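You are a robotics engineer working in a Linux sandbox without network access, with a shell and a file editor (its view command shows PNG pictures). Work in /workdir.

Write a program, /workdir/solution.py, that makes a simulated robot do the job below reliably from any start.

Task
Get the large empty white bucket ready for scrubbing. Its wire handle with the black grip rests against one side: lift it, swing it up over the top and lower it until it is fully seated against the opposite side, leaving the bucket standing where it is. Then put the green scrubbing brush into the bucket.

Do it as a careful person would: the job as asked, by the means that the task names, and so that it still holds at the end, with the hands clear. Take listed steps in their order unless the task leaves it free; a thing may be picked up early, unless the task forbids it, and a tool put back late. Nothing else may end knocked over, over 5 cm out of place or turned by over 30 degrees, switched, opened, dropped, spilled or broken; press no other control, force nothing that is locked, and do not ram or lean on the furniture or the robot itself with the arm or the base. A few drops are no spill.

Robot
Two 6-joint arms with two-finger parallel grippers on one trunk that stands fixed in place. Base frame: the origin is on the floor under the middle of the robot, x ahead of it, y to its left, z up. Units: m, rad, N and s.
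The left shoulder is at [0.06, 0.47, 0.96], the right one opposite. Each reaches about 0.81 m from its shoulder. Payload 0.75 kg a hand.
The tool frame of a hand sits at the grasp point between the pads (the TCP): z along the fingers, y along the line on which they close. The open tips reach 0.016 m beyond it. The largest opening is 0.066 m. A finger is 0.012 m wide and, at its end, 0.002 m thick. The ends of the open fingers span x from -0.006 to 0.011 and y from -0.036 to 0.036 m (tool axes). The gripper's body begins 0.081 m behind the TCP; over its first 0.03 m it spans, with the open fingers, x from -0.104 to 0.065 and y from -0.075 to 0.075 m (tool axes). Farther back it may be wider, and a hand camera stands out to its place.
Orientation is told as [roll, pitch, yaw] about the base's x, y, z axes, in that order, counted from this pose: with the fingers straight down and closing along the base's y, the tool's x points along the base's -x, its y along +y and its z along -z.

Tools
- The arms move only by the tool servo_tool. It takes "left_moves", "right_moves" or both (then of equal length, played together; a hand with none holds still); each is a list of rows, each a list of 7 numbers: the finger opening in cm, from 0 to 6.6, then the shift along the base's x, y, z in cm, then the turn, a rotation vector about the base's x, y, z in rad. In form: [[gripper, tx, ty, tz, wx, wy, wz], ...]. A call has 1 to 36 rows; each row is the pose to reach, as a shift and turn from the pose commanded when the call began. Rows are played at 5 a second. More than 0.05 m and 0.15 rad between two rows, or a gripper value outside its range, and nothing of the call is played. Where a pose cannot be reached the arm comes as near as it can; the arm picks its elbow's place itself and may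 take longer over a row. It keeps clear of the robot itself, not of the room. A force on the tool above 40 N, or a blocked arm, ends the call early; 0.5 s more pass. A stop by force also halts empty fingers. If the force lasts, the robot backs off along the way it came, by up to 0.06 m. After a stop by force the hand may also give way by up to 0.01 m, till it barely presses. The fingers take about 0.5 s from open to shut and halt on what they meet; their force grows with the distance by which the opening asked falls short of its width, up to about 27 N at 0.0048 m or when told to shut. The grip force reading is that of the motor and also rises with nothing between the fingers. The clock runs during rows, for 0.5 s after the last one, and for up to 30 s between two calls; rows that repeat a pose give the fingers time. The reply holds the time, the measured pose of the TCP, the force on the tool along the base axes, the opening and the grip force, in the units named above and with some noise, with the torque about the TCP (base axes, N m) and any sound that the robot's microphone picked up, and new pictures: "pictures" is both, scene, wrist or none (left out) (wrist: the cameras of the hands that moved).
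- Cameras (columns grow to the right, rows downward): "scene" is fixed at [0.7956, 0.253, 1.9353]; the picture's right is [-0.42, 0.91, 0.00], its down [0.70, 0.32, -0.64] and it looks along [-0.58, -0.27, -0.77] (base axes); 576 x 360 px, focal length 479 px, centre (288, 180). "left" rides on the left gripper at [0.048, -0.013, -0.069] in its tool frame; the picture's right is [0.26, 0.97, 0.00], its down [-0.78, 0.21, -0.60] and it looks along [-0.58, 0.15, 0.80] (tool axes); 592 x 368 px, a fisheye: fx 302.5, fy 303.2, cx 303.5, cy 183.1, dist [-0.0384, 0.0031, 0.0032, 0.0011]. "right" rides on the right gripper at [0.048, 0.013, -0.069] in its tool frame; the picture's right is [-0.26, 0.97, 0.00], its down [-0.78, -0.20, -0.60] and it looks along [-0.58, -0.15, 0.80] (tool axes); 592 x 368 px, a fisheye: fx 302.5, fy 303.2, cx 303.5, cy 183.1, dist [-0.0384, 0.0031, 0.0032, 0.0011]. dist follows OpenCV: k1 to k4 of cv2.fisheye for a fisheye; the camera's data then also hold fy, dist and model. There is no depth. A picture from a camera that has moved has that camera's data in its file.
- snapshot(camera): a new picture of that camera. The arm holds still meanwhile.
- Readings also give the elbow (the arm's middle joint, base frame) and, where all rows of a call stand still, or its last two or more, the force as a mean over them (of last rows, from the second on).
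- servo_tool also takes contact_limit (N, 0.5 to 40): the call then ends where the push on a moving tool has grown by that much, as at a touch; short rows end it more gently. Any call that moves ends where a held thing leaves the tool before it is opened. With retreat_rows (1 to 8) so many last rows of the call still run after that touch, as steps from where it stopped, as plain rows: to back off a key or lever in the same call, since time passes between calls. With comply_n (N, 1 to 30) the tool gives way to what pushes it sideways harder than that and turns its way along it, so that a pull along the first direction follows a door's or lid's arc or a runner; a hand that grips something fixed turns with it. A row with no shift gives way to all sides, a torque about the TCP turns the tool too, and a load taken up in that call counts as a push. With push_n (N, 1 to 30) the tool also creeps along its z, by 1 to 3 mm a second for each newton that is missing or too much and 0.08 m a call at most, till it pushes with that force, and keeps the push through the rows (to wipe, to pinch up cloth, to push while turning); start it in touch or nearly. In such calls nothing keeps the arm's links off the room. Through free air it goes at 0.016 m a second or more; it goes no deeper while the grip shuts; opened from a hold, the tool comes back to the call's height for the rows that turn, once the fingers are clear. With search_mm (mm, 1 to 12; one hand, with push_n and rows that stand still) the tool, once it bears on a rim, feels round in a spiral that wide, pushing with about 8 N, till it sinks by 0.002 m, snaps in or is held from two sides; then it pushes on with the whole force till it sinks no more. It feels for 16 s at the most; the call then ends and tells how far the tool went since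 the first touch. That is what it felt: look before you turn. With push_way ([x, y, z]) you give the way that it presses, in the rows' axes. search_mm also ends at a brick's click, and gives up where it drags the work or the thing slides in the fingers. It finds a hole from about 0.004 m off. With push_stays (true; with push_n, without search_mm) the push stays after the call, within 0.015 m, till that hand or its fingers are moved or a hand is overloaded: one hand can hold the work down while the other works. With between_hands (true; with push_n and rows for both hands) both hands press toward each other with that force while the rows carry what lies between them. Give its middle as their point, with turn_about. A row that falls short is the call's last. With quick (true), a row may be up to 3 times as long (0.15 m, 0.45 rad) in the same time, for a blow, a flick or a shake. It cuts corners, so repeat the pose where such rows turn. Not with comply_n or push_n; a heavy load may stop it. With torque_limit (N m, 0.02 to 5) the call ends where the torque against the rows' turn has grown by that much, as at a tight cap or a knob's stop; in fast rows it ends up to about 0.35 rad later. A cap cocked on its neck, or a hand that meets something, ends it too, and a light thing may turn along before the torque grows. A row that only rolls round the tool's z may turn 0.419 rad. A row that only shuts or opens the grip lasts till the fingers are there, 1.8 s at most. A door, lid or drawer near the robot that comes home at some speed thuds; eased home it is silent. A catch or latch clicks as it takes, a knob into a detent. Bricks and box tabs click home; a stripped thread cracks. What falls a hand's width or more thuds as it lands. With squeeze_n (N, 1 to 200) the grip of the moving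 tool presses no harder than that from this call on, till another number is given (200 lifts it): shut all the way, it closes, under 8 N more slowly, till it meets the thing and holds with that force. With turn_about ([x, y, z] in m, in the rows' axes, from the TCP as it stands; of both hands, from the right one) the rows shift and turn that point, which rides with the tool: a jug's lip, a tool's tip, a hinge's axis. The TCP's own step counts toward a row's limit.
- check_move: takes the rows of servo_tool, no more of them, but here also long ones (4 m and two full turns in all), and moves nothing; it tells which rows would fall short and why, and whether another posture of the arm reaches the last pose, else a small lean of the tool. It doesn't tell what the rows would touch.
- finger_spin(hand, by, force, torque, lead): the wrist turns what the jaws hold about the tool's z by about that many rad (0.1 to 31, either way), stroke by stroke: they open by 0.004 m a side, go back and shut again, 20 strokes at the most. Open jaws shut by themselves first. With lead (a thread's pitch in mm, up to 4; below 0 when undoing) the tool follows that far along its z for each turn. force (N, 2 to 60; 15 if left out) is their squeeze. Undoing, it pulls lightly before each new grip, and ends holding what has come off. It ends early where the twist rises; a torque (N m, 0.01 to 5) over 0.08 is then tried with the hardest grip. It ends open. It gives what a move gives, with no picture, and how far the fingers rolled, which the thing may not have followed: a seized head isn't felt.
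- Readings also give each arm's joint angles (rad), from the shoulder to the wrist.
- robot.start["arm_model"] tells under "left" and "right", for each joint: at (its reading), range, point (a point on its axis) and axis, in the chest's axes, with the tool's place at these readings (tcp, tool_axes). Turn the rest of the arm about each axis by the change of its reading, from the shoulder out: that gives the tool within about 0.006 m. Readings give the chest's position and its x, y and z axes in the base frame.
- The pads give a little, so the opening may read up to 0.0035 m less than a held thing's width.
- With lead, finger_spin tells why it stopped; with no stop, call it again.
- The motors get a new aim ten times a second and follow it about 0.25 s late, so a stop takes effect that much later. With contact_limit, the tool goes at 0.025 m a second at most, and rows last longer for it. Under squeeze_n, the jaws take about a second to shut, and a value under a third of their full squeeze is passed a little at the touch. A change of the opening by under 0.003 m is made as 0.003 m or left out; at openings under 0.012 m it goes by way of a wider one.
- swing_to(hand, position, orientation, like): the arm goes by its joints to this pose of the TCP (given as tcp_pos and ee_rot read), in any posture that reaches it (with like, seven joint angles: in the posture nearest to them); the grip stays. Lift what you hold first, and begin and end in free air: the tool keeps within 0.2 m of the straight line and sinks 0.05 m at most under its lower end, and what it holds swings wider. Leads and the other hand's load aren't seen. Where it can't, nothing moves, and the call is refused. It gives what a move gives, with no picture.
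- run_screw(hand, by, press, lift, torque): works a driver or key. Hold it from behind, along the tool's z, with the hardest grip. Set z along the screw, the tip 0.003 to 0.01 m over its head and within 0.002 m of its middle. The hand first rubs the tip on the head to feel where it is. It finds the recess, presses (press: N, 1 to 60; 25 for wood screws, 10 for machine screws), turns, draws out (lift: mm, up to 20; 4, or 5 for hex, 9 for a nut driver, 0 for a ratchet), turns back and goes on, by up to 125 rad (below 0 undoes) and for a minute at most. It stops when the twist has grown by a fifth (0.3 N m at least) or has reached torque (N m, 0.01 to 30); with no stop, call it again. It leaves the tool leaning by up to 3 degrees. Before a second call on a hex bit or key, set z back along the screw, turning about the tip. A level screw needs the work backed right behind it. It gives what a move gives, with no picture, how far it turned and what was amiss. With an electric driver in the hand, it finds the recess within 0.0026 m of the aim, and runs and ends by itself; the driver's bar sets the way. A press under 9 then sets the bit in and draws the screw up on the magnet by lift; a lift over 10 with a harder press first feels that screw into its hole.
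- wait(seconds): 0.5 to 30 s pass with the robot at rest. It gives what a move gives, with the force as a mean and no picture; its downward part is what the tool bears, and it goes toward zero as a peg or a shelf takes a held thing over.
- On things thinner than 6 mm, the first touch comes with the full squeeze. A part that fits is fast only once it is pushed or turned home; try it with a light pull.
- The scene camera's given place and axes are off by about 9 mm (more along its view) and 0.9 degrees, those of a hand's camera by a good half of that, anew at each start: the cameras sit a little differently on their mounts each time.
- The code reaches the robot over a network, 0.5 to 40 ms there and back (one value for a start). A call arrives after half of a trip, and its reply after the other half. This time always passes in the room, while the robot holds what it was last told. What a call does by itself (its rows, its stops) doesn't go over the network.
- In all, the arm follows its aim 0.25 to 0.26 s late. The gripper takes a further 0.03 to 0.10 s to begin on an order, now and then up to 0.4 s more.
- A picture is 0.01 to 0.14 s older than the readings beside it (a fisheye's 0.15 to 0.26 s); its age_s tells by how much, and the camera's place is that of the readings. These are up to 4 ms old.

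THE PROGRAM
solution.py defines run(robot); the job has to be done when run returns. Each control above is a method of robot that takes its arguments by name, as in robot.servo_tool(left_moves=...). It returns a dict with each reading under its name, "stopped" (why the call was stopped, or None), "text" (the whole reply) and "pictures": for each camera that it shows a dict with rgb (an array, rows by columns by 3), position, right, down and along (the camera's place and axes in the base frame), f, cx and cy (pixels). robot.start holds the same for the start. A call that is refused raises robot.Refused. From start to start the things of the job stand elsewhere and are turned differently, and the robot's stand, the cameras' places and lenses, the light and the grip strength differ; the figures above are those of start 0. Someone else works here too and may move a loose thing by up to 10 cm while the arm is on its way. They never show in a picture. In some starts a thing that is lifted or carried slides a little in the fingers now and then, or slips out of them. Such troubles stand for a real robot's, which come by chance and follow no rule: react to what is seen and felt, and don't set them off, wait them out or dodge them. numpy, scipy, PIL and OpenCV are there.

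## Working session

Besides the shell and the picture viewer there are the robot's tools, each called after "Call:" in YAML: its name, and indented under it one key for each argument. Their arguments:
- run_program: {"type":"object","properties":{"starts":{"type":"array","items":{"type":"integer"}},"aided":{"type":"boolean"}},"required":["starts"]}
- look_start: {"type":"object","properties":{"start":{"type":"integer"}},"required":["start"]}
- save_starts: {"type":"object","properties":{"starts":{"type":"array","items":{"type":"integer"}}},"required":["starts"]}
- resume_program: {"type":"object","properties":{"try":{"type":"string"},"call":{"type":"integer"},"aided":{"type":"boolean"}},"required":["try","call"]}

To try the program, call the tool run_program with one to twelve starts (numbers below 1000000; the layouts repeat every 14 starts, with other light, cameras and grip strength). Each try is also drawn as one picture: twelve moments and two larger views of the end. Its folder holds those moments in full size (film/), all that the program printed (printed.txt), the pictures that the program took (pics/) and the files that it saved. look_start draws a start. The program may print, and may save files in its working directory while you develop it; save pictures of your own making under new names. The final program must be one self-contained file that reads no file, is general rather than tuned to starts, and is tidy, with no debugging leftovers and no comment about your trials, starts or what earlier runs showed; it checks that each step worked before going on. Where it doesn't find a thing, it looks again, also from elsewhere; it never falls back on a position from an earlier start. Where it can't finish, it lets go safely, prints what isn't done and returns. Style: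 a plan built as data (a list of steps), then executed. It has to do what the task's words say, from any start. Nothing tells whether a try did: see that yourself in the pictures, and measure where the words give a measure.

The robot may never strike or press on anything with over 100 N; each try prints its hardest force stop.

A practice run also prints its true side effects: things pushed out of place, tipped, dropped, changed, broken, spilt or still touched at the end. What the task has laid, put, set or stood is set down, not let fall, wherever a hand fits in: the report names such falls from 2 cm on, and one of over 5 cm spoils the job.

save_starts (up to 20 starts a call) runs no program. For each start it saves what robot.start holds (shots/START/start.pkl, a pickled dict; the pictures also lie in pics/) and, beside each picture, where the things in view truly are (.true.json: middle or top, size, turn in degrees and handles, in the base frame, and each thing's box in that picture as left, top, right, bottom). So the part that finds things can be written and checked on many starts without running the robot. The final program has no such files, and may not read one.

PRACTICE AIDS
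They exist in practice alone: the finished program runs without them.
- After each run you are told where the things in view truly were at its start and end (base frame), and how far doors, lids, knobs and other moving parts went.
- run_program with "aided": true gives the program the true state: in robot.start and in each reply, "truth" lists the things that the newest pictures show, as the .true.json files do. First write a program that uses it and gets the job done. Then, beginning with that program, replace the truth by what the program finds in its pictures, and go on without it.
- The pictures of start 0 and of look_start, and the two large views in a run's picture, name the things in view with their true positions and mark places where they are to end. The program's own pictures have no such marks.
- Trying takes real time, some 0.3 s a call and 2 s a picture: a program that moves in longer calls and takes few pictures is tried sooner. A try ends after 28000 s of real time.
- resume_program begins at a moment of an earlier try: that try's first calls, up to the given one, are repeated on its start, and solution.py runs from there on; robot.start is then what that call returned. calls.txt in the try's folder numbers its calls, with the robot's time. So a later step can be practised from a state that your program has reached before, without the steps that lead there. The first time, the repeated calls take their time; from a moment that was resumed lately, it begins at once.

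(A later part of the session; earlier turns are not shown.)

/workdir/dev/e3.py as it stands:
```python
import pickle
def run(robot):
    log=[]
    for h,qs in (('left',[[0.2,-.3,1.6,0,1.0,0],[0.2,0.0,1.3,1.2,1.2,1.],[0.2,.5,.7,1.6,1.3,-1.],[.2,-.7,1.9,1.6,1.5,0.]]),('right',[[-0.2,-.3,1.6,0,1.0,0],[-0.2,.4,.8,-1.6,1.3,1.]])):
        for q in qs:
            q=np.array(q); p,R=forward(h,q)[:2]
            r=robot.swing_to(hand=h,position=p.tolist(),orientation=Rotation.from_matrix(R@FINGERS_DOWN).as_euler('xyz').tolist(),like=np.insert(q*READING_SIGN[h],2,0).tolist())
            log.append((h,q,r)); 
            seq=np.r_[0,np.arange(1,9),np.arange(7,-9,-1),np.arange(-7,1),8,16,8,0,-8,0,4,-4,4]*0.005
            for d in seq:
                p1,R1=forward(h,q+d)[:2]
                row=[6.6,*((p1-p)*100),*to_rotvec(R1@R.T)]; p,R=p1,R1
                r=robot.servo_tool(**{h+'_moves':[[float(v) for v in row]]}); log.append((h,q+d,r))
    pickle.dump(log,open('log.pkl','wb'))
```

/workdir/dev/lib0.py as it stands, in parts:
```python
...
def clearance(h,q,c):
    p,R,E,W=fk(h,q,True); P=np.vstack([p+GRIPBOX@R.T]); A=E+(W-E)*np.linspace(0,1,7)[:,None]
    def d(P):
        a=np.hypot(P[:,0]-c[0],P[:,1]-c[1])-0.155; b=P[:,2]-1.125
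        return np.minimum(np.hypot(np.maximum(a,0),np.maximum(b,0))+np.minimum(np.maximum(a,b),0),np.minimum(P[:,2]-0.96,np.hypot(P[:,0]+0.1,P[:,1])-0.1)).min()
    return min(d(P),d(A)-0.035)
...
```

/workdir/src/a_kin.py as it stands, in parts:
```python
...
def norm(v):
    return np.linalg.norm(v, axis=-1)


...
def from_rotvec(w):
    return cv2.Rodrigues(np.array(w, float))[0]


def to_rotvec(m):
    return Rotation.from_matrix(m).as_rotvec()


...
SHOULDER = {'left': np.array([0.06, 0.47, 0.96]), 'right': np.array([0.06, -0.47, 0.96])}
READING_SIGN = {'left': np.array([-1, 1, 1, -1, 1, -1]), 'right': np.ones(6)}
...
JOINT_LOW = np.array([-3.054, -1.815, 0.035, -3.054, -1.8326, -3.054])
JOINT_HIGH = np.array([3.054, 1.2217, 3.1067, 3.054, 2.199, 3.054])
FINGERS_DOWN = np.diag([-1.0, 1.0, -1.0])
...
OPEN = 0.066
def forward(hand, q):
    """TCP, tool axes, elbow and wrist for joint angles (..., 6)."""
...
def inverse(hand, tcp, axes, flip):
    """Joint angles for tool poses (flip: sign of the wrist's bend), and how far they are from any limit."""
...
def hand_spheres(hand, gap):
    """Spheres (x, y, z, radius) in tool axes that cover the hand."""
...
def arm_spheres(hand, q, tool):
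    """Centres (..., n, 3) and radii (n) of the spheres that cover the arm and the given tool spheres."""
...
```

Call:
run_program:
  starts: [2]
  aided: true

```text
start 2: the program crashed; ended at 58 s after 78 calls; force stops 0; side effects: none; picture: runs/011_start2/film.png
truly, at the start (base frame, m): bucket handle middle [0.245, 0.069, 1.098], turned to 93.0 degrees (shut 93.0, open -93.0); scrubbing brush middle [0.336, 0.31, 0.902], turned 152.0 degrees; bucket middle [0.372, 0.032, 0.992], turned -106.0 degrees; wooden spoon middle [0.472, 0.53, 0.868], turned 88.0 degrees; bench burner knob middle [0.632, 0.328, 0.923], turned to 0.0 degrees (shut 0.0, open 160.0)
truly, at the end (base frame, m): bucket handle middle [0.245, 0.069, 1.098], turned to 93.0 degrees (shut 93.0, open -93.0); scrubbing brush middle [0.336, 0.31, 0.902], turned 152.0 degrees; bucket middle [0.372, 0.032, 0.992], turned -106.0 degrees; small stock pot middle [0.657, 0.66, 0.951], turned -90.0 degrees; oat tub middle [0.617, 0.93, 0.945], turned -90.0 degrees; flour scoop middle [0.477, 0.87, 0.881], turned -86.0 degrees
truly, parts that move: bucket handle turns from 93 (shut) to -93 (open) degrees: 93 at the start, 93 to 93 on the way, 93 at the end; bench burner knob turns from 0 (shut) to 160 (open) degrees: 0 at the start, 0 to 0 on the way, 0 at the end
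Traceback (most recent call last):
  File "solution.py", line 134, in run
    r=robot.servo_tool(**{h+'_moves':[[float(v) for v in row]]}); log.append((h,q+d,r))
Refused: row 1 steps farther than a row can; nothing moved
```

```bash
cd /workdir; python3 - <<'EOF'
s=open('dev/e3.py').read()
s=s.replace("""                row=[6.6,*((p1-p)*100),*to_rotvec(R1@R.T)]; p,R=p1,R1
                r=robot.servo_tool(**{h+'_moves':[[float(v) for v in row]]})""","""                n=int(1+max(norm(p1-p)/.04,norm(to_rotvec(R1@R.T))/.12))
                rows=[[6.6,*((p1-p)*100*t).tolist(),*(to_rotvec(R1@R.T)*t).tolist()] for t in np.arange(1,n+1)/n]; p,R=p1,R1
                r=robot.servo_tool(**{h+'_moves':rows})""")
open('dev/e3.py','w').write(s)
EOF
cat src/a_kin.py dev/e3.py > solution.py
```

```text
(no output)
```

Call:
run_program:
  starts: [2]
  aided: true

```text
start 2: the program crashed; ended at 68 s after 87 calls; force stops 0; side effects: none; picture: runs/012_start2/film.png
truly, at the start (base frame, m): bucket handle middle [0.245, 0.069, 1.098], turned to 93.0 degrees (shut 93.0, open -93.0); scrubbing brush middle [0.336, 0.31, 0.902], turned 152.0 degrees; bucket middle [0.372, 0.032, 0.992], turned -106.0 degrees; wooden spoon middle [0.472, 0.53, 0.868], turned 88.0 degrees; bench burner knob middle [0.632, 0.328, 0.923], turned to 0.0 degrees (shut 0.0, open 160.0)
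truly, at the end (base frame, m): bucket handle middle [0.245, 0.069, 1.098], turned to 93.0 degrees (shut 93.0, open -93.0); scrubbing brush middle [0.336, 0.31, 0.902], turned 152.0 degrees; bucket middle [0.372, 0.032, 0.992], turned -106.0 degrees; small stock pot middle [0.657, 0.66, 0.951], turned -90.0 degrees; oat tub middle [0.617, 0.93, 0.945], turned -90.0 degrees; flour scoop middle [0.477, 0.87, 0.881], turned -86.0 degrees
truly, parts that move: bucket handle turns from 93 (shut) to -93 (open) degrees: 93 at the start, 93 to 93 on the way, 93 at the end; bench burner knob turns from 0 (shut) to 160 (open) degrees: 0 at the start, 0 to 0 on the way, 0 at the end
Traceback (most recent call last):
  File "solution.py", line 128, in run
    r=robot.swing_to(hand=h,position=p.tolist(),orientation=Rotation.from_matrix(R@FINGERS_DOWN).as_euler('xyz').tolist(),like=np.insert(q*READING_SIGN[h],2,0).tolist())
Refused: it found no way there; nothing moved
```

```bash
cd /workdir; cat > dev/e3.py <<'EOF'
import pickle
def run(robot):
    log=[]
    def swing(h,q):
        p,R=forward(h,q)[:2]
        try: return robot.swing_to(hand=h,position=p.tolist(),orientation=Rotation.from_matrix(R@FINGERS_DOWN).as_euler('xyz').tolist(),like=np.insert(q*READING_SIGN[h],2,0).tolist())
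        except robot.Refused as e: print('refused',h,q,e)
    def jm(h,q0,q1):
        p,R=forward(h,q0)[:2]; n=1
        while 1:
            P,A=forward(h,q0+(q1-q0)*np.linspace(0,1,n+1)[:,None])[:2]
            if norm(np.diff(P,axis=0)).max()<.04 and norm(to_rotvec(A[1:]@A[:-1].transpose(0,2,1))).max()<.12: break
            n+=1
        rows=[[6.6,*((a-p)*100).tolist(),*to_rotvec(b@R.T).tolist()] for a,b in zip(P[1:],A[1:])]
        r=robot.servo_tool(**{h+'_moves':rows})
        if r['stopped'] or 'reach' in r['text']: print(r['text'])
        return r
    for h,qs in (('left',[[0.2,-.3,1.6,0,1.0,0],[0.2,0.0,1.3,1.2,1.2,1.],[0.2,.5,.7,1.6,1.3,-.5],[.2,-.7,1.9,1.6,1.5,0.]]),('right',[[-0.2,-.3,1.6,0,1.0,0],[-0.2,.4,.8,-1.6,1.3,1.]])):
        q0=np.array(qs[0]); swing(h,q0)
        for q in qs:
            q=np.array(q)
            seq=np.r_[0,0,np.arange(1,9),np.arange(7,-9,-1),np.arange(-7,1),8,16,8,0,-8,0,4,-4,4]*0.005
            for d in seq:
                r=jm(h,q0,q+d); q0=q+d; log.append((h,q+d,r))
            r=swing(h,q)
            if r: q0=q; print('swing',q,np.array(r[h+'_joint angles'])[[0,1,3,4,5,6]]*READING_SIGN[h]-q)
            pickle.dump(log,open('log.pkl','wb'))
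EOF
cat src/a_kin.py dev/e3.py > solution.py
```

```text
(no output)
```

Call:
run_program:
  starts: [2]
  aided: true

```text
start 2: the program ran to its end; ended at 217 s after 266 calls; force stops 0; side effects: none; picture: runs/013_start2/film.png
truly, at the start (base frame, m): bucket handle middle [0.245, 0.069, 1.098], turned to 93.0 degrees (shut 93.0, open -93.0); scrubbing brush middle [0.336, 0.31, 0.902], turned 152.0 degrees; bucket middle [0.372, 0.032, 0.992], turned -106.0 degrees; wooden spoon middle [0.472, 0.53, 0.868], turned 88.0 degrees; bench burner knob middle [0.632, 0.328, 0.923], turned to 0.0 degrees (shut 0.0, open 160.0)
truly, at the end (base frame, m): bucket handle middle [0.245, 0.069, 1.098], turned to 93.0 degrees (shut 93.0, open -93.0); scrubbing brush middle [0.336, 0.31, 0.902], turned 152.0 degrees; bucket middle [0.372, 0.032, 0.992], turned -106.0 degrees
truly, parts that move: bucket handle turns from 93 (shut) to -93 (open) degrees: 93 at the start, 93 to 93 on the way, 93 at the end; bench burner knob turns from 0 (shut) to 160 (open) degrees: 0 at the start, 0 to 0 on the way, 0 at the end
swing [ 0.2 -0.3  1.6  0.   1.   0. ] [0.006 0.019 0.014 0.002 0.011 0.002]
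swing [0.2 0.  1.3 1.2 1.2 1. ] [ 0.004  0.021  0.016 -0.004  0.003  0.009]
swing [ 0.2  0.5  0.7  1.6  1.3 -0.5] [ 0.002  0.022  0.009 -0.003  0.009  0.008]
swing [ 0.2 -0.7  1.9  1.6  1.5  0. ] [ 0.004  0.012  0.013 -0.003  0.01   0.005]
swing [-0.2 -0.3  1.6  0.   1.   0. ] [0.003 0.017 0.014 0.005 0.011 0.002]
swing [-0.2  0.4  0.8 -1.6  1.3  1. ] [0.003 0.029 0.012 0.012 0.006 0.002]
```

```bash
cd /workdir; cat > dev/t.py <<'EOF'
exec(open('src/a_kin.py').read())
import pickle
np.set_printoptions(suppress=True,linewidth=220,precision=1)
log=pickle.load(open('runs/013_start2/log.pkl','rb'))
for k in range(0,len(log),43):
    L=log[k:k+43]; h=L[0][0]; q0=L[0][1]; print(h,q0)
    Q=[]
    for h,q,r in L:
        p=np.array(r[h+'_tcp_pos']); R=Rotation.from_euler('xyz',r[h+'_ee_rot']).as_matrix()@FINGERS_DOWN
        Q.append(np.array(r[h+'_joint angles'])[[0,1,3,4,5,6]]*READING_SIGN[h]-q0)
    Q=np.array(Q)*1000; C=np.array([(q-q0)[0] for h,q,r in L])*1000
    print('cmd',' '.join('%4d'%round(v) for v in C))
    for j in range(6): print('  %d'%j,' '.join('%4d'%round(v) for v in Q[:,j]-C))
EOF
python3 dev/t.py
```

```text
left [ 0.2 -0.3  1.6  0.   1.   0. ]
cmd    0    0    5   10   15   20   25   30   35   40   35   30   25   20   15   10    5    0   -5  -10  -15  -20  -25  -30  -35  -40  -35  -30  -25  -20  -15  -10   -5    0   40   80   40    0  -40    0   20  -20   20
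  0    1    1   -3    3    0    0   -2    0   -1   -1    2   -1    4    9    3    3    3    1    2    0   -2    0    1   -2    3    1   -4   -1   -2    2   -2   -3   -1   -5   -1   -4    4    2   -1   -8   -9   -2   -5
  1    2    2    2    0    1    1    1    1   -2   -2    3    8   13   18   23   28   28   28   29   31   31   32   32   30   31   33   28   21   16   11    6    1    0   -2    3   -2   30   31   24   -2   -4   30   -1
  2   -1   -1   -3    3   -2    0   -2   -3    2    1    7   11   16   14   15   13   15   14   14   12   14    8   10    8   11    6   -1   -4   -2   -2   -4    2    0    2   -8   -1    9    9   18   -7    1   13    1
  3   -3   -3    2  -10    1   -6    1   -6    2   -3    2    8   -2   -4   -1   -1    2    3    3    7   10    3   -3    4    0    5    0   -5   -1   -6   -1    3   -5    2   -3   -3    0    5    7   -2    6    8    3
  4   11   11    4   -1    1    1    0    0   -4   -3    2    7    1    6    8    4    2    5    7   10    8   10   11    9   11   14    9    4   -1   -1    1   -4   -2   -3    4   -3   18   16   10    7   -2   11   -4
  5    3    3    0    7   -1    3   -1    3   -2    2    3   -4    6   11    2    2    2   -2    2   -4   -4   -1    1   -1    5   -2   -5    4    1    6    1   -4    3    0   -3   -5    9    0    2   -5  -11   -4   -8
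left [0.2 0.  1.3 1.2 1.2 1. ]
cmd    0    0    5   10   15   20   25   30   35   40   35   30   25   20   15   10    5    0   -5  -10  -15  -20  -25  -30  -35  -40  -35  -30  -25  -20  -15  -10   -5    0   40   80   40    0  -40    0   20  -20   20
  0    1    1   -1   -2   -4   -4   -3   -1   -3   -1    4    6    5    7    3    5    6    4    2    4    2    3    3    5    1    2   -3   -2   -4   -2   -3   -3   -3   -1   -3   -2    6    8    8   -3   -4    3   -2
  1    3    3    0    2    2    3    6    3    7    5   12   17   22   27   32   37   33   38   40   36   39   39   37   37   38   37   32   27   22   17   12    7    5    0    2    6   40   44   37    3    3   39    1
  2   12   11    6    1   -1    3    0    0   -3    0    5   10   14   12   15   15   13   11    9    9    7    5   10    8    7   11    6    6    1    3    3    0    0    7   -7   -6    9    2   16   -5   -1   10    5
  3  -15   -6  -11  -13   -4   -4   -7  -10  -12   -8   -3    0   -2   -9   -4    0   -8   -4    1   -5   -5   -7   -2   -8   -4   -5   -6   -4   -9   -7   -3   -5   -8  -11  -11  -13   -6   -6   -3   -8   -4   -2   -5
  4   -4   -3   -6   -2   -2   -4    0   -3    1   -3    1    4    4    2    7    3    3    4    8    6    9    9    8    6   10    8    1   -2    3   -2   -2   -1    2   -3   -4   -6    4    8   -1   -3   -2   10   -7
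  5    0    0   -3   -1   -3   -8   -6    0    2    0    2    3    6   10    1    6   11    2    5   10    6   10    4    7    4    9    4   -1    2   -3   -2   -6    2    0    2    0   14   14    3   -3   -4   11  -11
left [ 0.2  0.5  0.7  1.6  1.3 -0.5]
cmd    0    0    5   10   15   20   25   30   35   40   35   30   25   20   15   10    5    0   -5  -10  -15  -20  -25  -30  -35  -40  -35  -30  -25  -20  -15  -10   -5    0   40   80   40    0  -40    0   20  -20   20
  0    1    1   -4   -2   -2   -2   -3   -1   -1   -1    4    4    2    2    3    5    4    4    4    2    2    3    3    3    3    4   -1   -2   -2   -2   -3   -5   -5   -1   -3   -2    3    1    4   -3   -4    3   -4
  1    3    3    5    5    5    4    6    4    3    6   11   16   23   26   31   36   41   46   48   49   47   47   47   45   45   48   39   33   28   23   18   13    8    4    3   -4   39   50   50   10    0   40    2
  2   21   19   12    2    2    3   10    5    2   -3    3   -2   -1    4    4   -3    2    3    7   -1   -3    4    9   12   17   10   10    2    2   20   17    3   -4    9    5   19   19   12    3   -5    8    8    6
  3  -10   -7  -12   -8   -9  -11  -11  -10  -10  -13  -10   -9   -9   -6   -2  -10   -6   -3    0   -9   -5   -2    3   -4    1   -8  -13  -15  -13   -7   -4  -10  -14   -7  -12  -10   -1    0   -3  -13   -7   -6  -11
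  4   -1   -1    1   -4   -6   -6   -6   -5   -5   -7   -2    3    7    5    4    4    2    4    5    9    8    6    6    6    4    7    2    1   -4   -6    0    2    0   -5   -3   -6    6    7    5   -3   -4   10   -2
  5    3   -3    1    0   -4   -2    0    2   -1    3    9   14    9    4    3   12   12   11    4    9    9    7   -2   -2   -3    8    1    1   -2   -7   -2    6    2   -4   -8  -15    3    4    8    3   -2   12   -5
left [ 0.2 -0.7  1.9  1.6  1.5  0. ]
cmd    0    0    5   10   15   20   25   30   35   40   35   30   25   20   15   10    5    0   -5  -10  -15  -20  -25  -30  -35  -40  -35  -30  -25  -20  -15  -10   -5    0   40   80   40    0  -40    0   20  -20   20
  0    6    6    3    3    5    2    0   -1   -3   -1    4    6    4    5    3    5    3    6    7    5    2    3    0    3    8   13    4   -1    0   -4   -3   -2   -3   -6   -4   -6   -3    4    8   -1    0    3    2
  1   18   16   11    6    1   -2   -7   -7   -3   -5    0    5   10   13   13   15   14   14   16   14   13   15   13    9   14   10    2   -3   -8  -10   -9   -7  -11   -2   -7   -3   19   16   14   -9   -6   17   -8
  2   -3    2   -1   -1    0   -4    0    2   -3   -1    6   11   16   17   19   15   17   13   14   11   16   14   12   15   15   14    9    4   -1    1    0   -3    4   -1   -4   -4   13   13   18   -1   -4   12   -2
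  3  -10  -10   -8   -8   -8  -11  -11   -7  -10   -8   -3   -2   -4   -7   -4   -8   -3   -8   -5   -7   -2   -6   -8   -3   -8   -8  -13  -13  -11   -7   -5  -10   -7   -8  -13  -10    1   -5   -3  -10  -14   -2  -11
  4  -15  -15   -6   -6   -7   -2   -5   -8    1   -2    3    1    4    4    5    3    6    4    1    4    7    7   10    3   -1   -4   -8   -6   -5   -3   -3   -5   -6    6   -4   -2   13    6    3   -3   -5    9   -9
  5   -7   -7   -5   -8  -10    1   -4   -6   -2   -3    2    3    6    6    4    4    0    5    3    8    3    4    8    2    7    3   -2    0   -1   -3   -1    0   -4   -2   -2    2    7    3    0   -3    3    4   -3
right [-0.2 -0.3  1.6  0.   1.   0. ]
cmd    0    0    5   10   15   20   25   30   35   40   35   30   25   20   15   10    5    0   -5  -10  -15  -20  -25  -30  -35  -40  -35  -30  -25  -20  -15  -10   -5    0   40   80   40    0  -40    0   20  -20   20
  0   -1   -1   -4   -4   -3   -3   -1    2   -1    1    6    6    7    2    5    2    5    6    3    4   -1    2    3    5    3    4   -1    3    0    2    0    1    3    5   -2    0    1    1    1   -4    0    2   -5
  1    2    2    2    4    2    4    1    1    3    2    8   13   18   23   28   32   31   28   31   31   31   30   32   28   31   31   26   21   16   11    6    1   -2   -2    0   -2   33   33   28   -7   -4   27   -3
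  2   -1   -1   -1   -4   -2   -6   -2   -3   -5   -3    2    7   12    8    8    4    9   13    9    9    8   13   13   13    9    9    4    4    1    7    3    0    2    0   -1    1   13    7   14    4    1   15    1
  3    2    2   -2   -3   -1   -4   -4   -7   -2   -7   -2    0   -6    6   -1    4    2   -7    3    1    8    3    2   -8    0    2   -2   -7   -3   -4   -4   -4   -5   -9   -5   -7    4    7    5   -3  -11    6   -1
  4   12   12    4    2   -1    3    0   -4    2   -3    5    8    5   10   10   15    9    4    9   10    5    8    8    4    9    5   -2   -3   -1   -4   -2    0   -4   -3   -3   -5   11   18   12    0   -2   13    1
  5   -5   -5   -7    0   -5    1   -2    3   -4    4    9    3    5   -3    4   -1    4    7    0    5   -6   -1    2    4   -2    3    0    7    4    3    1   -2    3    5   -3    2    4    2    2   -5    3   -1   -6
right [-0.2  0.4  0.8 -1.6  1.3  1. ]
cmd    0    0    5   10   15   20   25   30   35   40   35   30   25   20   15   10    5    0   -5  -10  -15  -20  -25  -30  -35  -40  -35  -30  -25  -20  -15  -10   -5    0   40   80   40    0  -40    0   20  -20   20
  0    3    3   -2   -4   -3   -5   -3   -3   -3   -2    3    2    2    2    0    2    1    3    1   -1   -1    2    2    0    3   -1   -6   -4   -4   -2   -3   -3   -1   -2   -2   -4   -1    1    1   -4   -5    2   -5
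  1    3    3    5    4    6    6    6    8   10    5   10   15   20   25   30   35   40   45   40   41   36   42   47   38   43   43   36   31   26   21   16   11    8    8    5   -2   42   45   43    3   -1   42    8
  2   17   17   10    5    0   -3   -5   -6   -8    1    6   10    8   13    9   12   14    3    8   11   16    4    5   14    8   10    5    0   -5   -5  -10    6   -1    1   -2   14   22   12   10   -4    9    9   -8
  3   15    8    7    2    5    0    4    1    6    3   10   11   13   11   11    9   10   12   13   13   15   16   18   12   15   10    3    9    7    4    1    1    1    1    3   -2   15   13   13    5   -3   18    2
  4   -3    0   -5   -4   -4   -6    0   -2   -2   -1    4    3    8    3    3    2    2    7    4    3   -2    3    8    1    6    5    0   -3   -1   -1    0    0    2    0    0   -6    0    6    4   -1   -4    5   -2
  5   -7    0   -3   -3   -6   -2   -6   -5   -9    0    5    0   -2    1   -3   -1   -3   -9   -2   -6    1   -4   -3    6   -5   -2   -7   -7   -5   -4   -4    5   -4    0   -5    2    5   -2    0  -10    3   -8   -9
```

```bash
cd /workdir; cat > src/b_motion.py <<'EOF'


# ----------------------------------------------------------------------------
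# Obstacles and paths
# ----------------------------------------------------------------------------
TABLE = 0.86
BUCKET_HEIGHT, RIM_RADIUS, FOOT_RADIUS, WALL_SLOPE = 0.265, 0.140, 0.1038, 0.1228


def outside(*gaps):
    """Distance to a solid from the distances to each of its faces."""
    gaps = np.stack(np.broadcast_arrays(*gaps), -1)
    return norm(np.maximum(gaps, 0)) + np.minimum(gaps.max(-1), 0)


def room_distance(p):
    """Distance to the bench, the things along its back, and the robot's pole and pedestals."""
    x, y, z = np.moveaxis(p, -1, 0)
    return np.minimum.reduce([
        z - TABLE,
        outside(0.62 - x, 0.02 - y, z - 1.0),
        outside(0.52 - x, 0.5 - y, z - 1.08),
        np.hypot(x + 0.1, y) - 0.05,
        outside(np.hypot(x - 0.06, abs(y) - 0.47) - 0.07, z - 0.97)])


def bucket_distance(p, centre, hollow=False):
    """Distance to the bucket: to its wall alone, or to a solid that also holds its lowered handle."""
    r, z = norm(p[..., :2] - centre), p[..., 2] - TABLE
    wall = FOOT_RADIUS + np.clip(z, 0, BUCKET_HEIGHT) * (RIM_RADIUS - FOOT_RADIUS) / BUCKET_HEIGHT
    if hollow:
        return outside(abs(r - wall + 0.003) - 0.003, z - BUCKET_HEIGHT)
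    return outside(r - wall - 0.015, z - BUCKET_HEIGHT)


def sphere_distance(p, centres, radii):
    return (norm(p[..., None, :] - centres) - radii).min(-1)


def joint_line(a, b, step):
    n = max(1, int(np.ceil(abs(b - a).max() / step)))
    return a + (b - a) * np.linspace(0, 1, n + 1)[:, None]


def plan_path(start, goal, clearance, margin=0.03):
    """Corner points of a joint path that keeps the margin, as far as its two ends allow; None if there is none."""
    rng = np.random.default_rng(0)
    ends = np.array([start, goal])
    at_ends = clearance(ends)

    def free(a, b):
        line = joint_line(a, b, 0.04)
        needed = np.minimum((at_ends - 0.004 + 0.06 * norm(line[:, None] - ends)).min(1), margin)
        flips = line[1:][line[1:, 4] * line[:-1, 4] <= 0]
        bent = forward('left', line)[3] - SHOULDER['left']
        return ((clearance(line) >= needed).all() and (norm(bent[:, :2]) > 0.05).all()
                and (len(flips) == 0 or clearance(flips).min() > 2 * margin))

    if free(start, goal):
        return [start, goal]
    best, shortest = None, np.inf
    for spread in np.repeat([0.25, 0.4, 0.6, 0.9], 150):
        corners = [start, goal] if rng.random() < 0.6 else [start + (goal - start) * rng.random()]
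        corners = [q + rng.normal(size=6) * spread * [0.7, 0.7, 0.7, 1, 1, 1] - [0, spread * 0.5, 0, 0, 0, 0]
                   for q in corners]
        path = [start] + [np.clip(q, JOINT_LOW + [0.1, 0.1, 0.5, 0.1, 0.1, 0.1], JOINT_HIGH - 0.1)
                          for q in corners] + [goal]
        length = sum(norm(b - a) for a, b in zip(path, path[1:]))
        if length < shortest and min(abs(q[4]) for q in path[1:-1]) > 0.3 and all(map(free, path, path[1:])):
            best, shortest = path, length
        if best is not None and rng.random() < 0.01:
            break
    return best


# ----------------------------------------------------------------------------
# Driving an arm
# ----------------------------------------------------------------------------
class Trouble(Exception):
    """A step did not go as it should."""


class Arm:
    """Drives one arm by its joints, making up for the way they trail their commands."""

    def __init__(self, robot, hand):
        self.robot, self.hand = robot, hand
        self.reading = robot.start
        self.gap = OPEN
        self.load = np.zeros((0, 4))
        self.aim = self.q
        self.learnt_lag = np.zeros((2, 6))

    @property
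    def q(self):
        return np.array(self.reading[self.hand + '_joint angles'])[[0, 1, 3, 4, 5, 6]] * READING_SIGN[self.hand]

    @property
    def pose(self):
        turned = Rotation.from_euler('xyz', self.reading[self.hand + '_ee_rot']).as_matrix()
        return np.array(self.reading[self.hand + '_tcp_pos']), turned @ FINGERS_DOWN

    @property
    def opening(self):
        return self.reading[self.hand + '_finger_gap']

    def spheres(self, q=None):
        tool = np.vstack([hand_spheres(self.hand, self.opening), self.load])
        return arm_spheres(self.hand, self.q if q is None else q, tool)

    def lag(self, q):
        """How far each joint rests from its command after turning up (row 0) or down (row 1)."""
        tcp, _, elbow, wrist = forward(self.hand, q)
        lever = ((tcp + elbow + wrist) / 3 - SHOULDER[self.hand]) @ [np.cos(q[0]), np.sin(q[0]), 0]
        return self.learnt_lag + np.array([[-0.002, -0.0075 + 0.035 * lever, -0.001, -0.003, -0.002, -0.002],
                                           [0.004, 0.0105 + 0.09 * lever, 0.012, 0.002, 0.007, 0.004]])

    def _play(self, aims, **options):
        """Plays joint aims as rows of servo_tool; False if the arm was stopped."""
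        while len(aims):
            tcp, axes = forward(self.hand, np.vstack([self.aim, aims[:36]]))[:2]
            turns = to_rotvec(axes[1:] @ axes[0].T)
            n = int(np.argmax(np.r_[norm(turns) > 2.5, True]))
            rows = np.c_[np.full(n, self.gap * 100), (tcp[1:n + 1] - tcp[0]) * 100, turns[:n]]
            self.reading = self.robot.servo_tool(**{self.hand + '_moves': rows.tolist()}, **options)
            self.aim, aims = aims[n - 1], aims[n:]
            if self.reading['stopped'] or 'out of reach' in self.reading['text']:
                self.aim = self.q
                return False
        return True

    def follow(self, path, step=0.01, **options):
        """Follows joint postures from where the arm is, about a step (m) each row; False if it was stopped."""
        fine = np.vstack([joint_line(a, b, 0.004)[1:] for a, b in zip([self.q, *path], path)])
        tcp, axes = forward(self.hand, np.vstack([self.q, fine]))[:2]
        way = np.cumsum(np.maximum(norm(np.diff(tcp, axis=0)) / step,
                                   norm(to_rotvec(axes[1:] @ np.swapaxes(axes[:-1], 1, 2))) / min(6 * step, 0.1)))
        rows = np.searchsorted(way, np.linspace(0, way[-1], int(way[-1]) + 2)[1:-1])
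        aims, at, aim = [], self.q, self.aim
        moved = np.zeros(6)
        for q in np.vstack([fine[rows], fine[-1:]]):
            due = abs(q - at) > 0.0015
            moved = np.where(due, np.where((q - at) * moved > 0, moved, 0) + q - at, moved)
            lag = self.lag(q)
            new = np.where(due, q - np.where(q > at, lag[0], lag[1]), aim)
            shift, rot = zip(forward(self.hand, aim)[:2], forward(self.hand, new)[:2])
            parts = int(max(norm(shift[1] - shift[0]) / 0.04, norm(to_rotvec(rot[1] @ rot[0].T)) / 0.13)) + 1
            aims.extend(np.linspace(aim, new, parts + 1)[1:])
            at, aim = np.where(due, q, at), new
        if not self._play(np.array(aims), **options):
            return False
        error = np.clip(self.q - path[-1], -0.008, 0.008)
        self.learnt_lag += 0.3 * error * np.array([moved > 0.003, moved < -0.003])
        return True

    def swing(self, q):
        """One hop with swing_to, which also fixes the commanded pose."""
        tcp, axes = forward(self.hand, q)[:2]
        self.reading = self.robot.swing_to(
            hand=self.hand, position=tcp.tolist(),
            orientation=Rotation.from_matrix(axes @ FINGERS_DOWN).as_euler('xyz').tolist(),
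            like=np.insert(q * READING_SIGN[self.hand], 2, 0).tolist())
        self.aim = self.q if self.reading['stopped'] else q
        return not self.reading['stopped']

    def travel(self, goal, clearance, step=0.03):
        """Goes to a posture through free air; the wrist changes its bend's side by a short swing."""
        corners = plan_path(self.q, goal, clearance)
        if corners is None:
            raise Trouble(f'the {self.hand} arm finds no free way')
        path = np.vstack([joint_line(a, b, 0.02)[1:] for a, b in zip(corners, corners[1:])])
        straight = abs(path[:, 4]) < 0.14
        for part in np.split(np.arange(len(path)), np.flatnonzero(np.diff(straight)) + 1):
            if straight[part[0]]:
                done = self.swing(path[min(part[-1] + 1, len(path) - 1)])
            else:
                done = self.follow(path[part], step)
            if not done:
                raise Trouble(f'the {self.hand} arm was stopped on its way')

    def solve(self, tcp, axes):
        """Joint angles for tool poses, with the wrist bent as it is now."""
        q, room = inverse(self.hand, tcp, axes, np.sign(self.q[4]))
        if np.min(room) < 0:
            raise Trouble(f'a pose is beyond the {self.hand} arm')
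        return q

    def move(self, tcp, axes, step=0.01, **options):
        """Goes straight to a tool pose; False if it was stopped."""
        here, now = self.pose
        part = np.linspace(0, 1, 11)[1:, None]
        between = Rotation.from_rotvec(part * to_rotvec(axes @ now.T)).as_matrix() @ now
        path = inverse(self.hand, here + (tcp - here) * part, between, np.sign(self.q[4]))[0]
        path[-1] = self.solve(tcp, axes)
        if abs(np.diff(np.vstack([self.q, path]), axis=0)).max() > 0.6:
            raise Trouble(f'the {self.hand} arm cannot go straight there')
        return self.follow(path, step, **options)

    def settle(self, tcp, axes, within=0.0015, tries=4, **options):
        """Goes straight to a tool pose and corrects what is left; False if it was stopped."""
        for _ in range(tries):
            if not self.move(tcp, axes, **options):
                return False
            if norm(self.pose[0] - tcp) < within:
                break
        return True

    def grip(self, gap, **options):
        self.gap = gap
        self._play(np.array([self.aim] * 3), **options)
EOF
cat > dev/e4.py <<'EOF'
def run(robot):
    np.set_printoptions(suppress=True,linewidth=200,precision=1)
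    rng=np.random.default_rng(1)
    for h,qs in (('left',[[0.2,-.3,1.6,0,1.0,0],[0.2,.5,.7,1.6,1.3,-.5],[0.2,.2,1.,-1.6,-1.3,1.5]]),('right',[[-0.2,.4,.8,-1.6,1.3,1.]])):
        A=Arm(robot,h); A.swing(A.q)
        def cl(q):
            c,r=A.spheres(q); return (np.minimum(room_distance(c),bucket_distance(c,np.array([.372,.032])))-r)[...,1:].min(-1)
        for q in qs:
            q=np.array(q); A.travel(q,cl); print(h,'travel',(A.q-q)*1000)
            p0,R0=forward(h,q)[:2]
            for k in range(8):
                p=p0+rng.normal(size=3)*[.003,.015][k%2]; E=[]
                for i in range(3):
                    A.move(p,R0); E.append((A.pose[0]-p)*1000)
                print('   ',*E)
        print(A.learnt_lag*1000)
EOF
cat src/a_kin.py src/b_motion.py dev/e4.py > solution.py
```

```text
(no output)
```

Call:
run_program:
  starts: [16]
  aided: true

```text
start 16: the program crashed; ended at 33 s after 36 calls; force stops 0; side effects: none; picture: runs/014_start16/film.png
truly, at the start (base frame, m): bucket handle middle [0.245, 0.069, 1.098], turned to 93.0 degrees (shut 93.0, open -93.0); scrubbing brush middle [0.336, 0.31, 0.902], turned 152.0 degrees; bucket middle [0.372, 0.032, 0.992], turned -106.0 degrees; wooden spoon middle [0.472, 0.53, 0.868], turned 88.0 degrees; bench burner knob middle [0.632, 0.328, 0.923], turned to 0.0 degrees (shut 0.0, open 160.0)
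truly, at the end (base frame, m): bucket handle middle [0.245, 0.069, 1.098], turned to 93.0 degrees (shut 93.0, open -93.0); scrubbing brush middle [0.336, 0.31, 0.902], turned 152.0 degrees; bucket middle [0.372, 0.032, 0.992], turned -106.0 degrees; small stock pot middle [0.657, 0.66, 0.951], turned -90.0 degrees; oat tub middle [0.617, 0.93, 0.945], turned -90.0 degrees
truly, parts that move: bucket handle turns from 93 (shut) to -93 (open) degrees: 93 at the start, 93 to 93 on the way, 93 at the end; bench burner knob turns from 0 (shut) to 160 (open) degrees: 0 at the start, 0 to 0 on the way, 0 at the end
left travel [ 2.  3. -1. -7.  9.  5.]
    [1.  0.1 0.3] [0.  2.3 1. ] [ 0.2 -0.3  1.4]
    [-0.7 -0.5  0.6] [-1.3  0.1  0.1] [-0.3  0.3 -0.9]
    [-0.   0.  -0.3] [ 0.5 -0.5 -0.5] [-0.4  0.  -0.4]
    [-0.3 -0.2  0.1] [-0.1 -0.4  0.4] [-0.1  0.6  0.2]
    [0.2 0.5 0.7] [-1.1 -0.3 -1.4] [-0.   0.  -0.4]
    [ 0.1 -0.4 -0.2] [0.1 0.3 0.5] [ 0.5 -1.7  0.8]
    [-0.6  1.5  0.1] [-0.4  0.6 -0.1] [-0.4 -0.8 -0.2]
    [-0.   0.1 -1. ] [-0.4  0.8 -0.5] [0.8 0.6 1. ]
left travel [  1.  -4.   2. -13.  -1.   1.]
    [ 1.1 -0.8 -1.8] [ 0.9 -0.8 -0.3] [-0.4 -0.9  0.1]
    [ 1.  -0.4 -0.6] [ 0.2  0.7 -0.3] [ 0.   0.8 -0.6]
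    [-0.5  1.6  0.9] [ 1.4  0.3 -1.5] [ 1.1  0.1 -0.9]
Traceback (most recent call last):
  File "solution.py", line 345, in run
    A.move(p,R0); E.append((A.pose[0]-p)*1000)
    ~~~~~~^^^^^^
  File "solution.py", line 315, in move
    path[-1] = self.solve(tcp, axes)
               ~~~~~~~~~~^^^^^^^^^^^
  File "solution.py", line 306, in solve
    raise Trouble(f'a pose is beyond the {self.hand} arm')
<run_path>.Trouble: a pose is beyond the left arm
```

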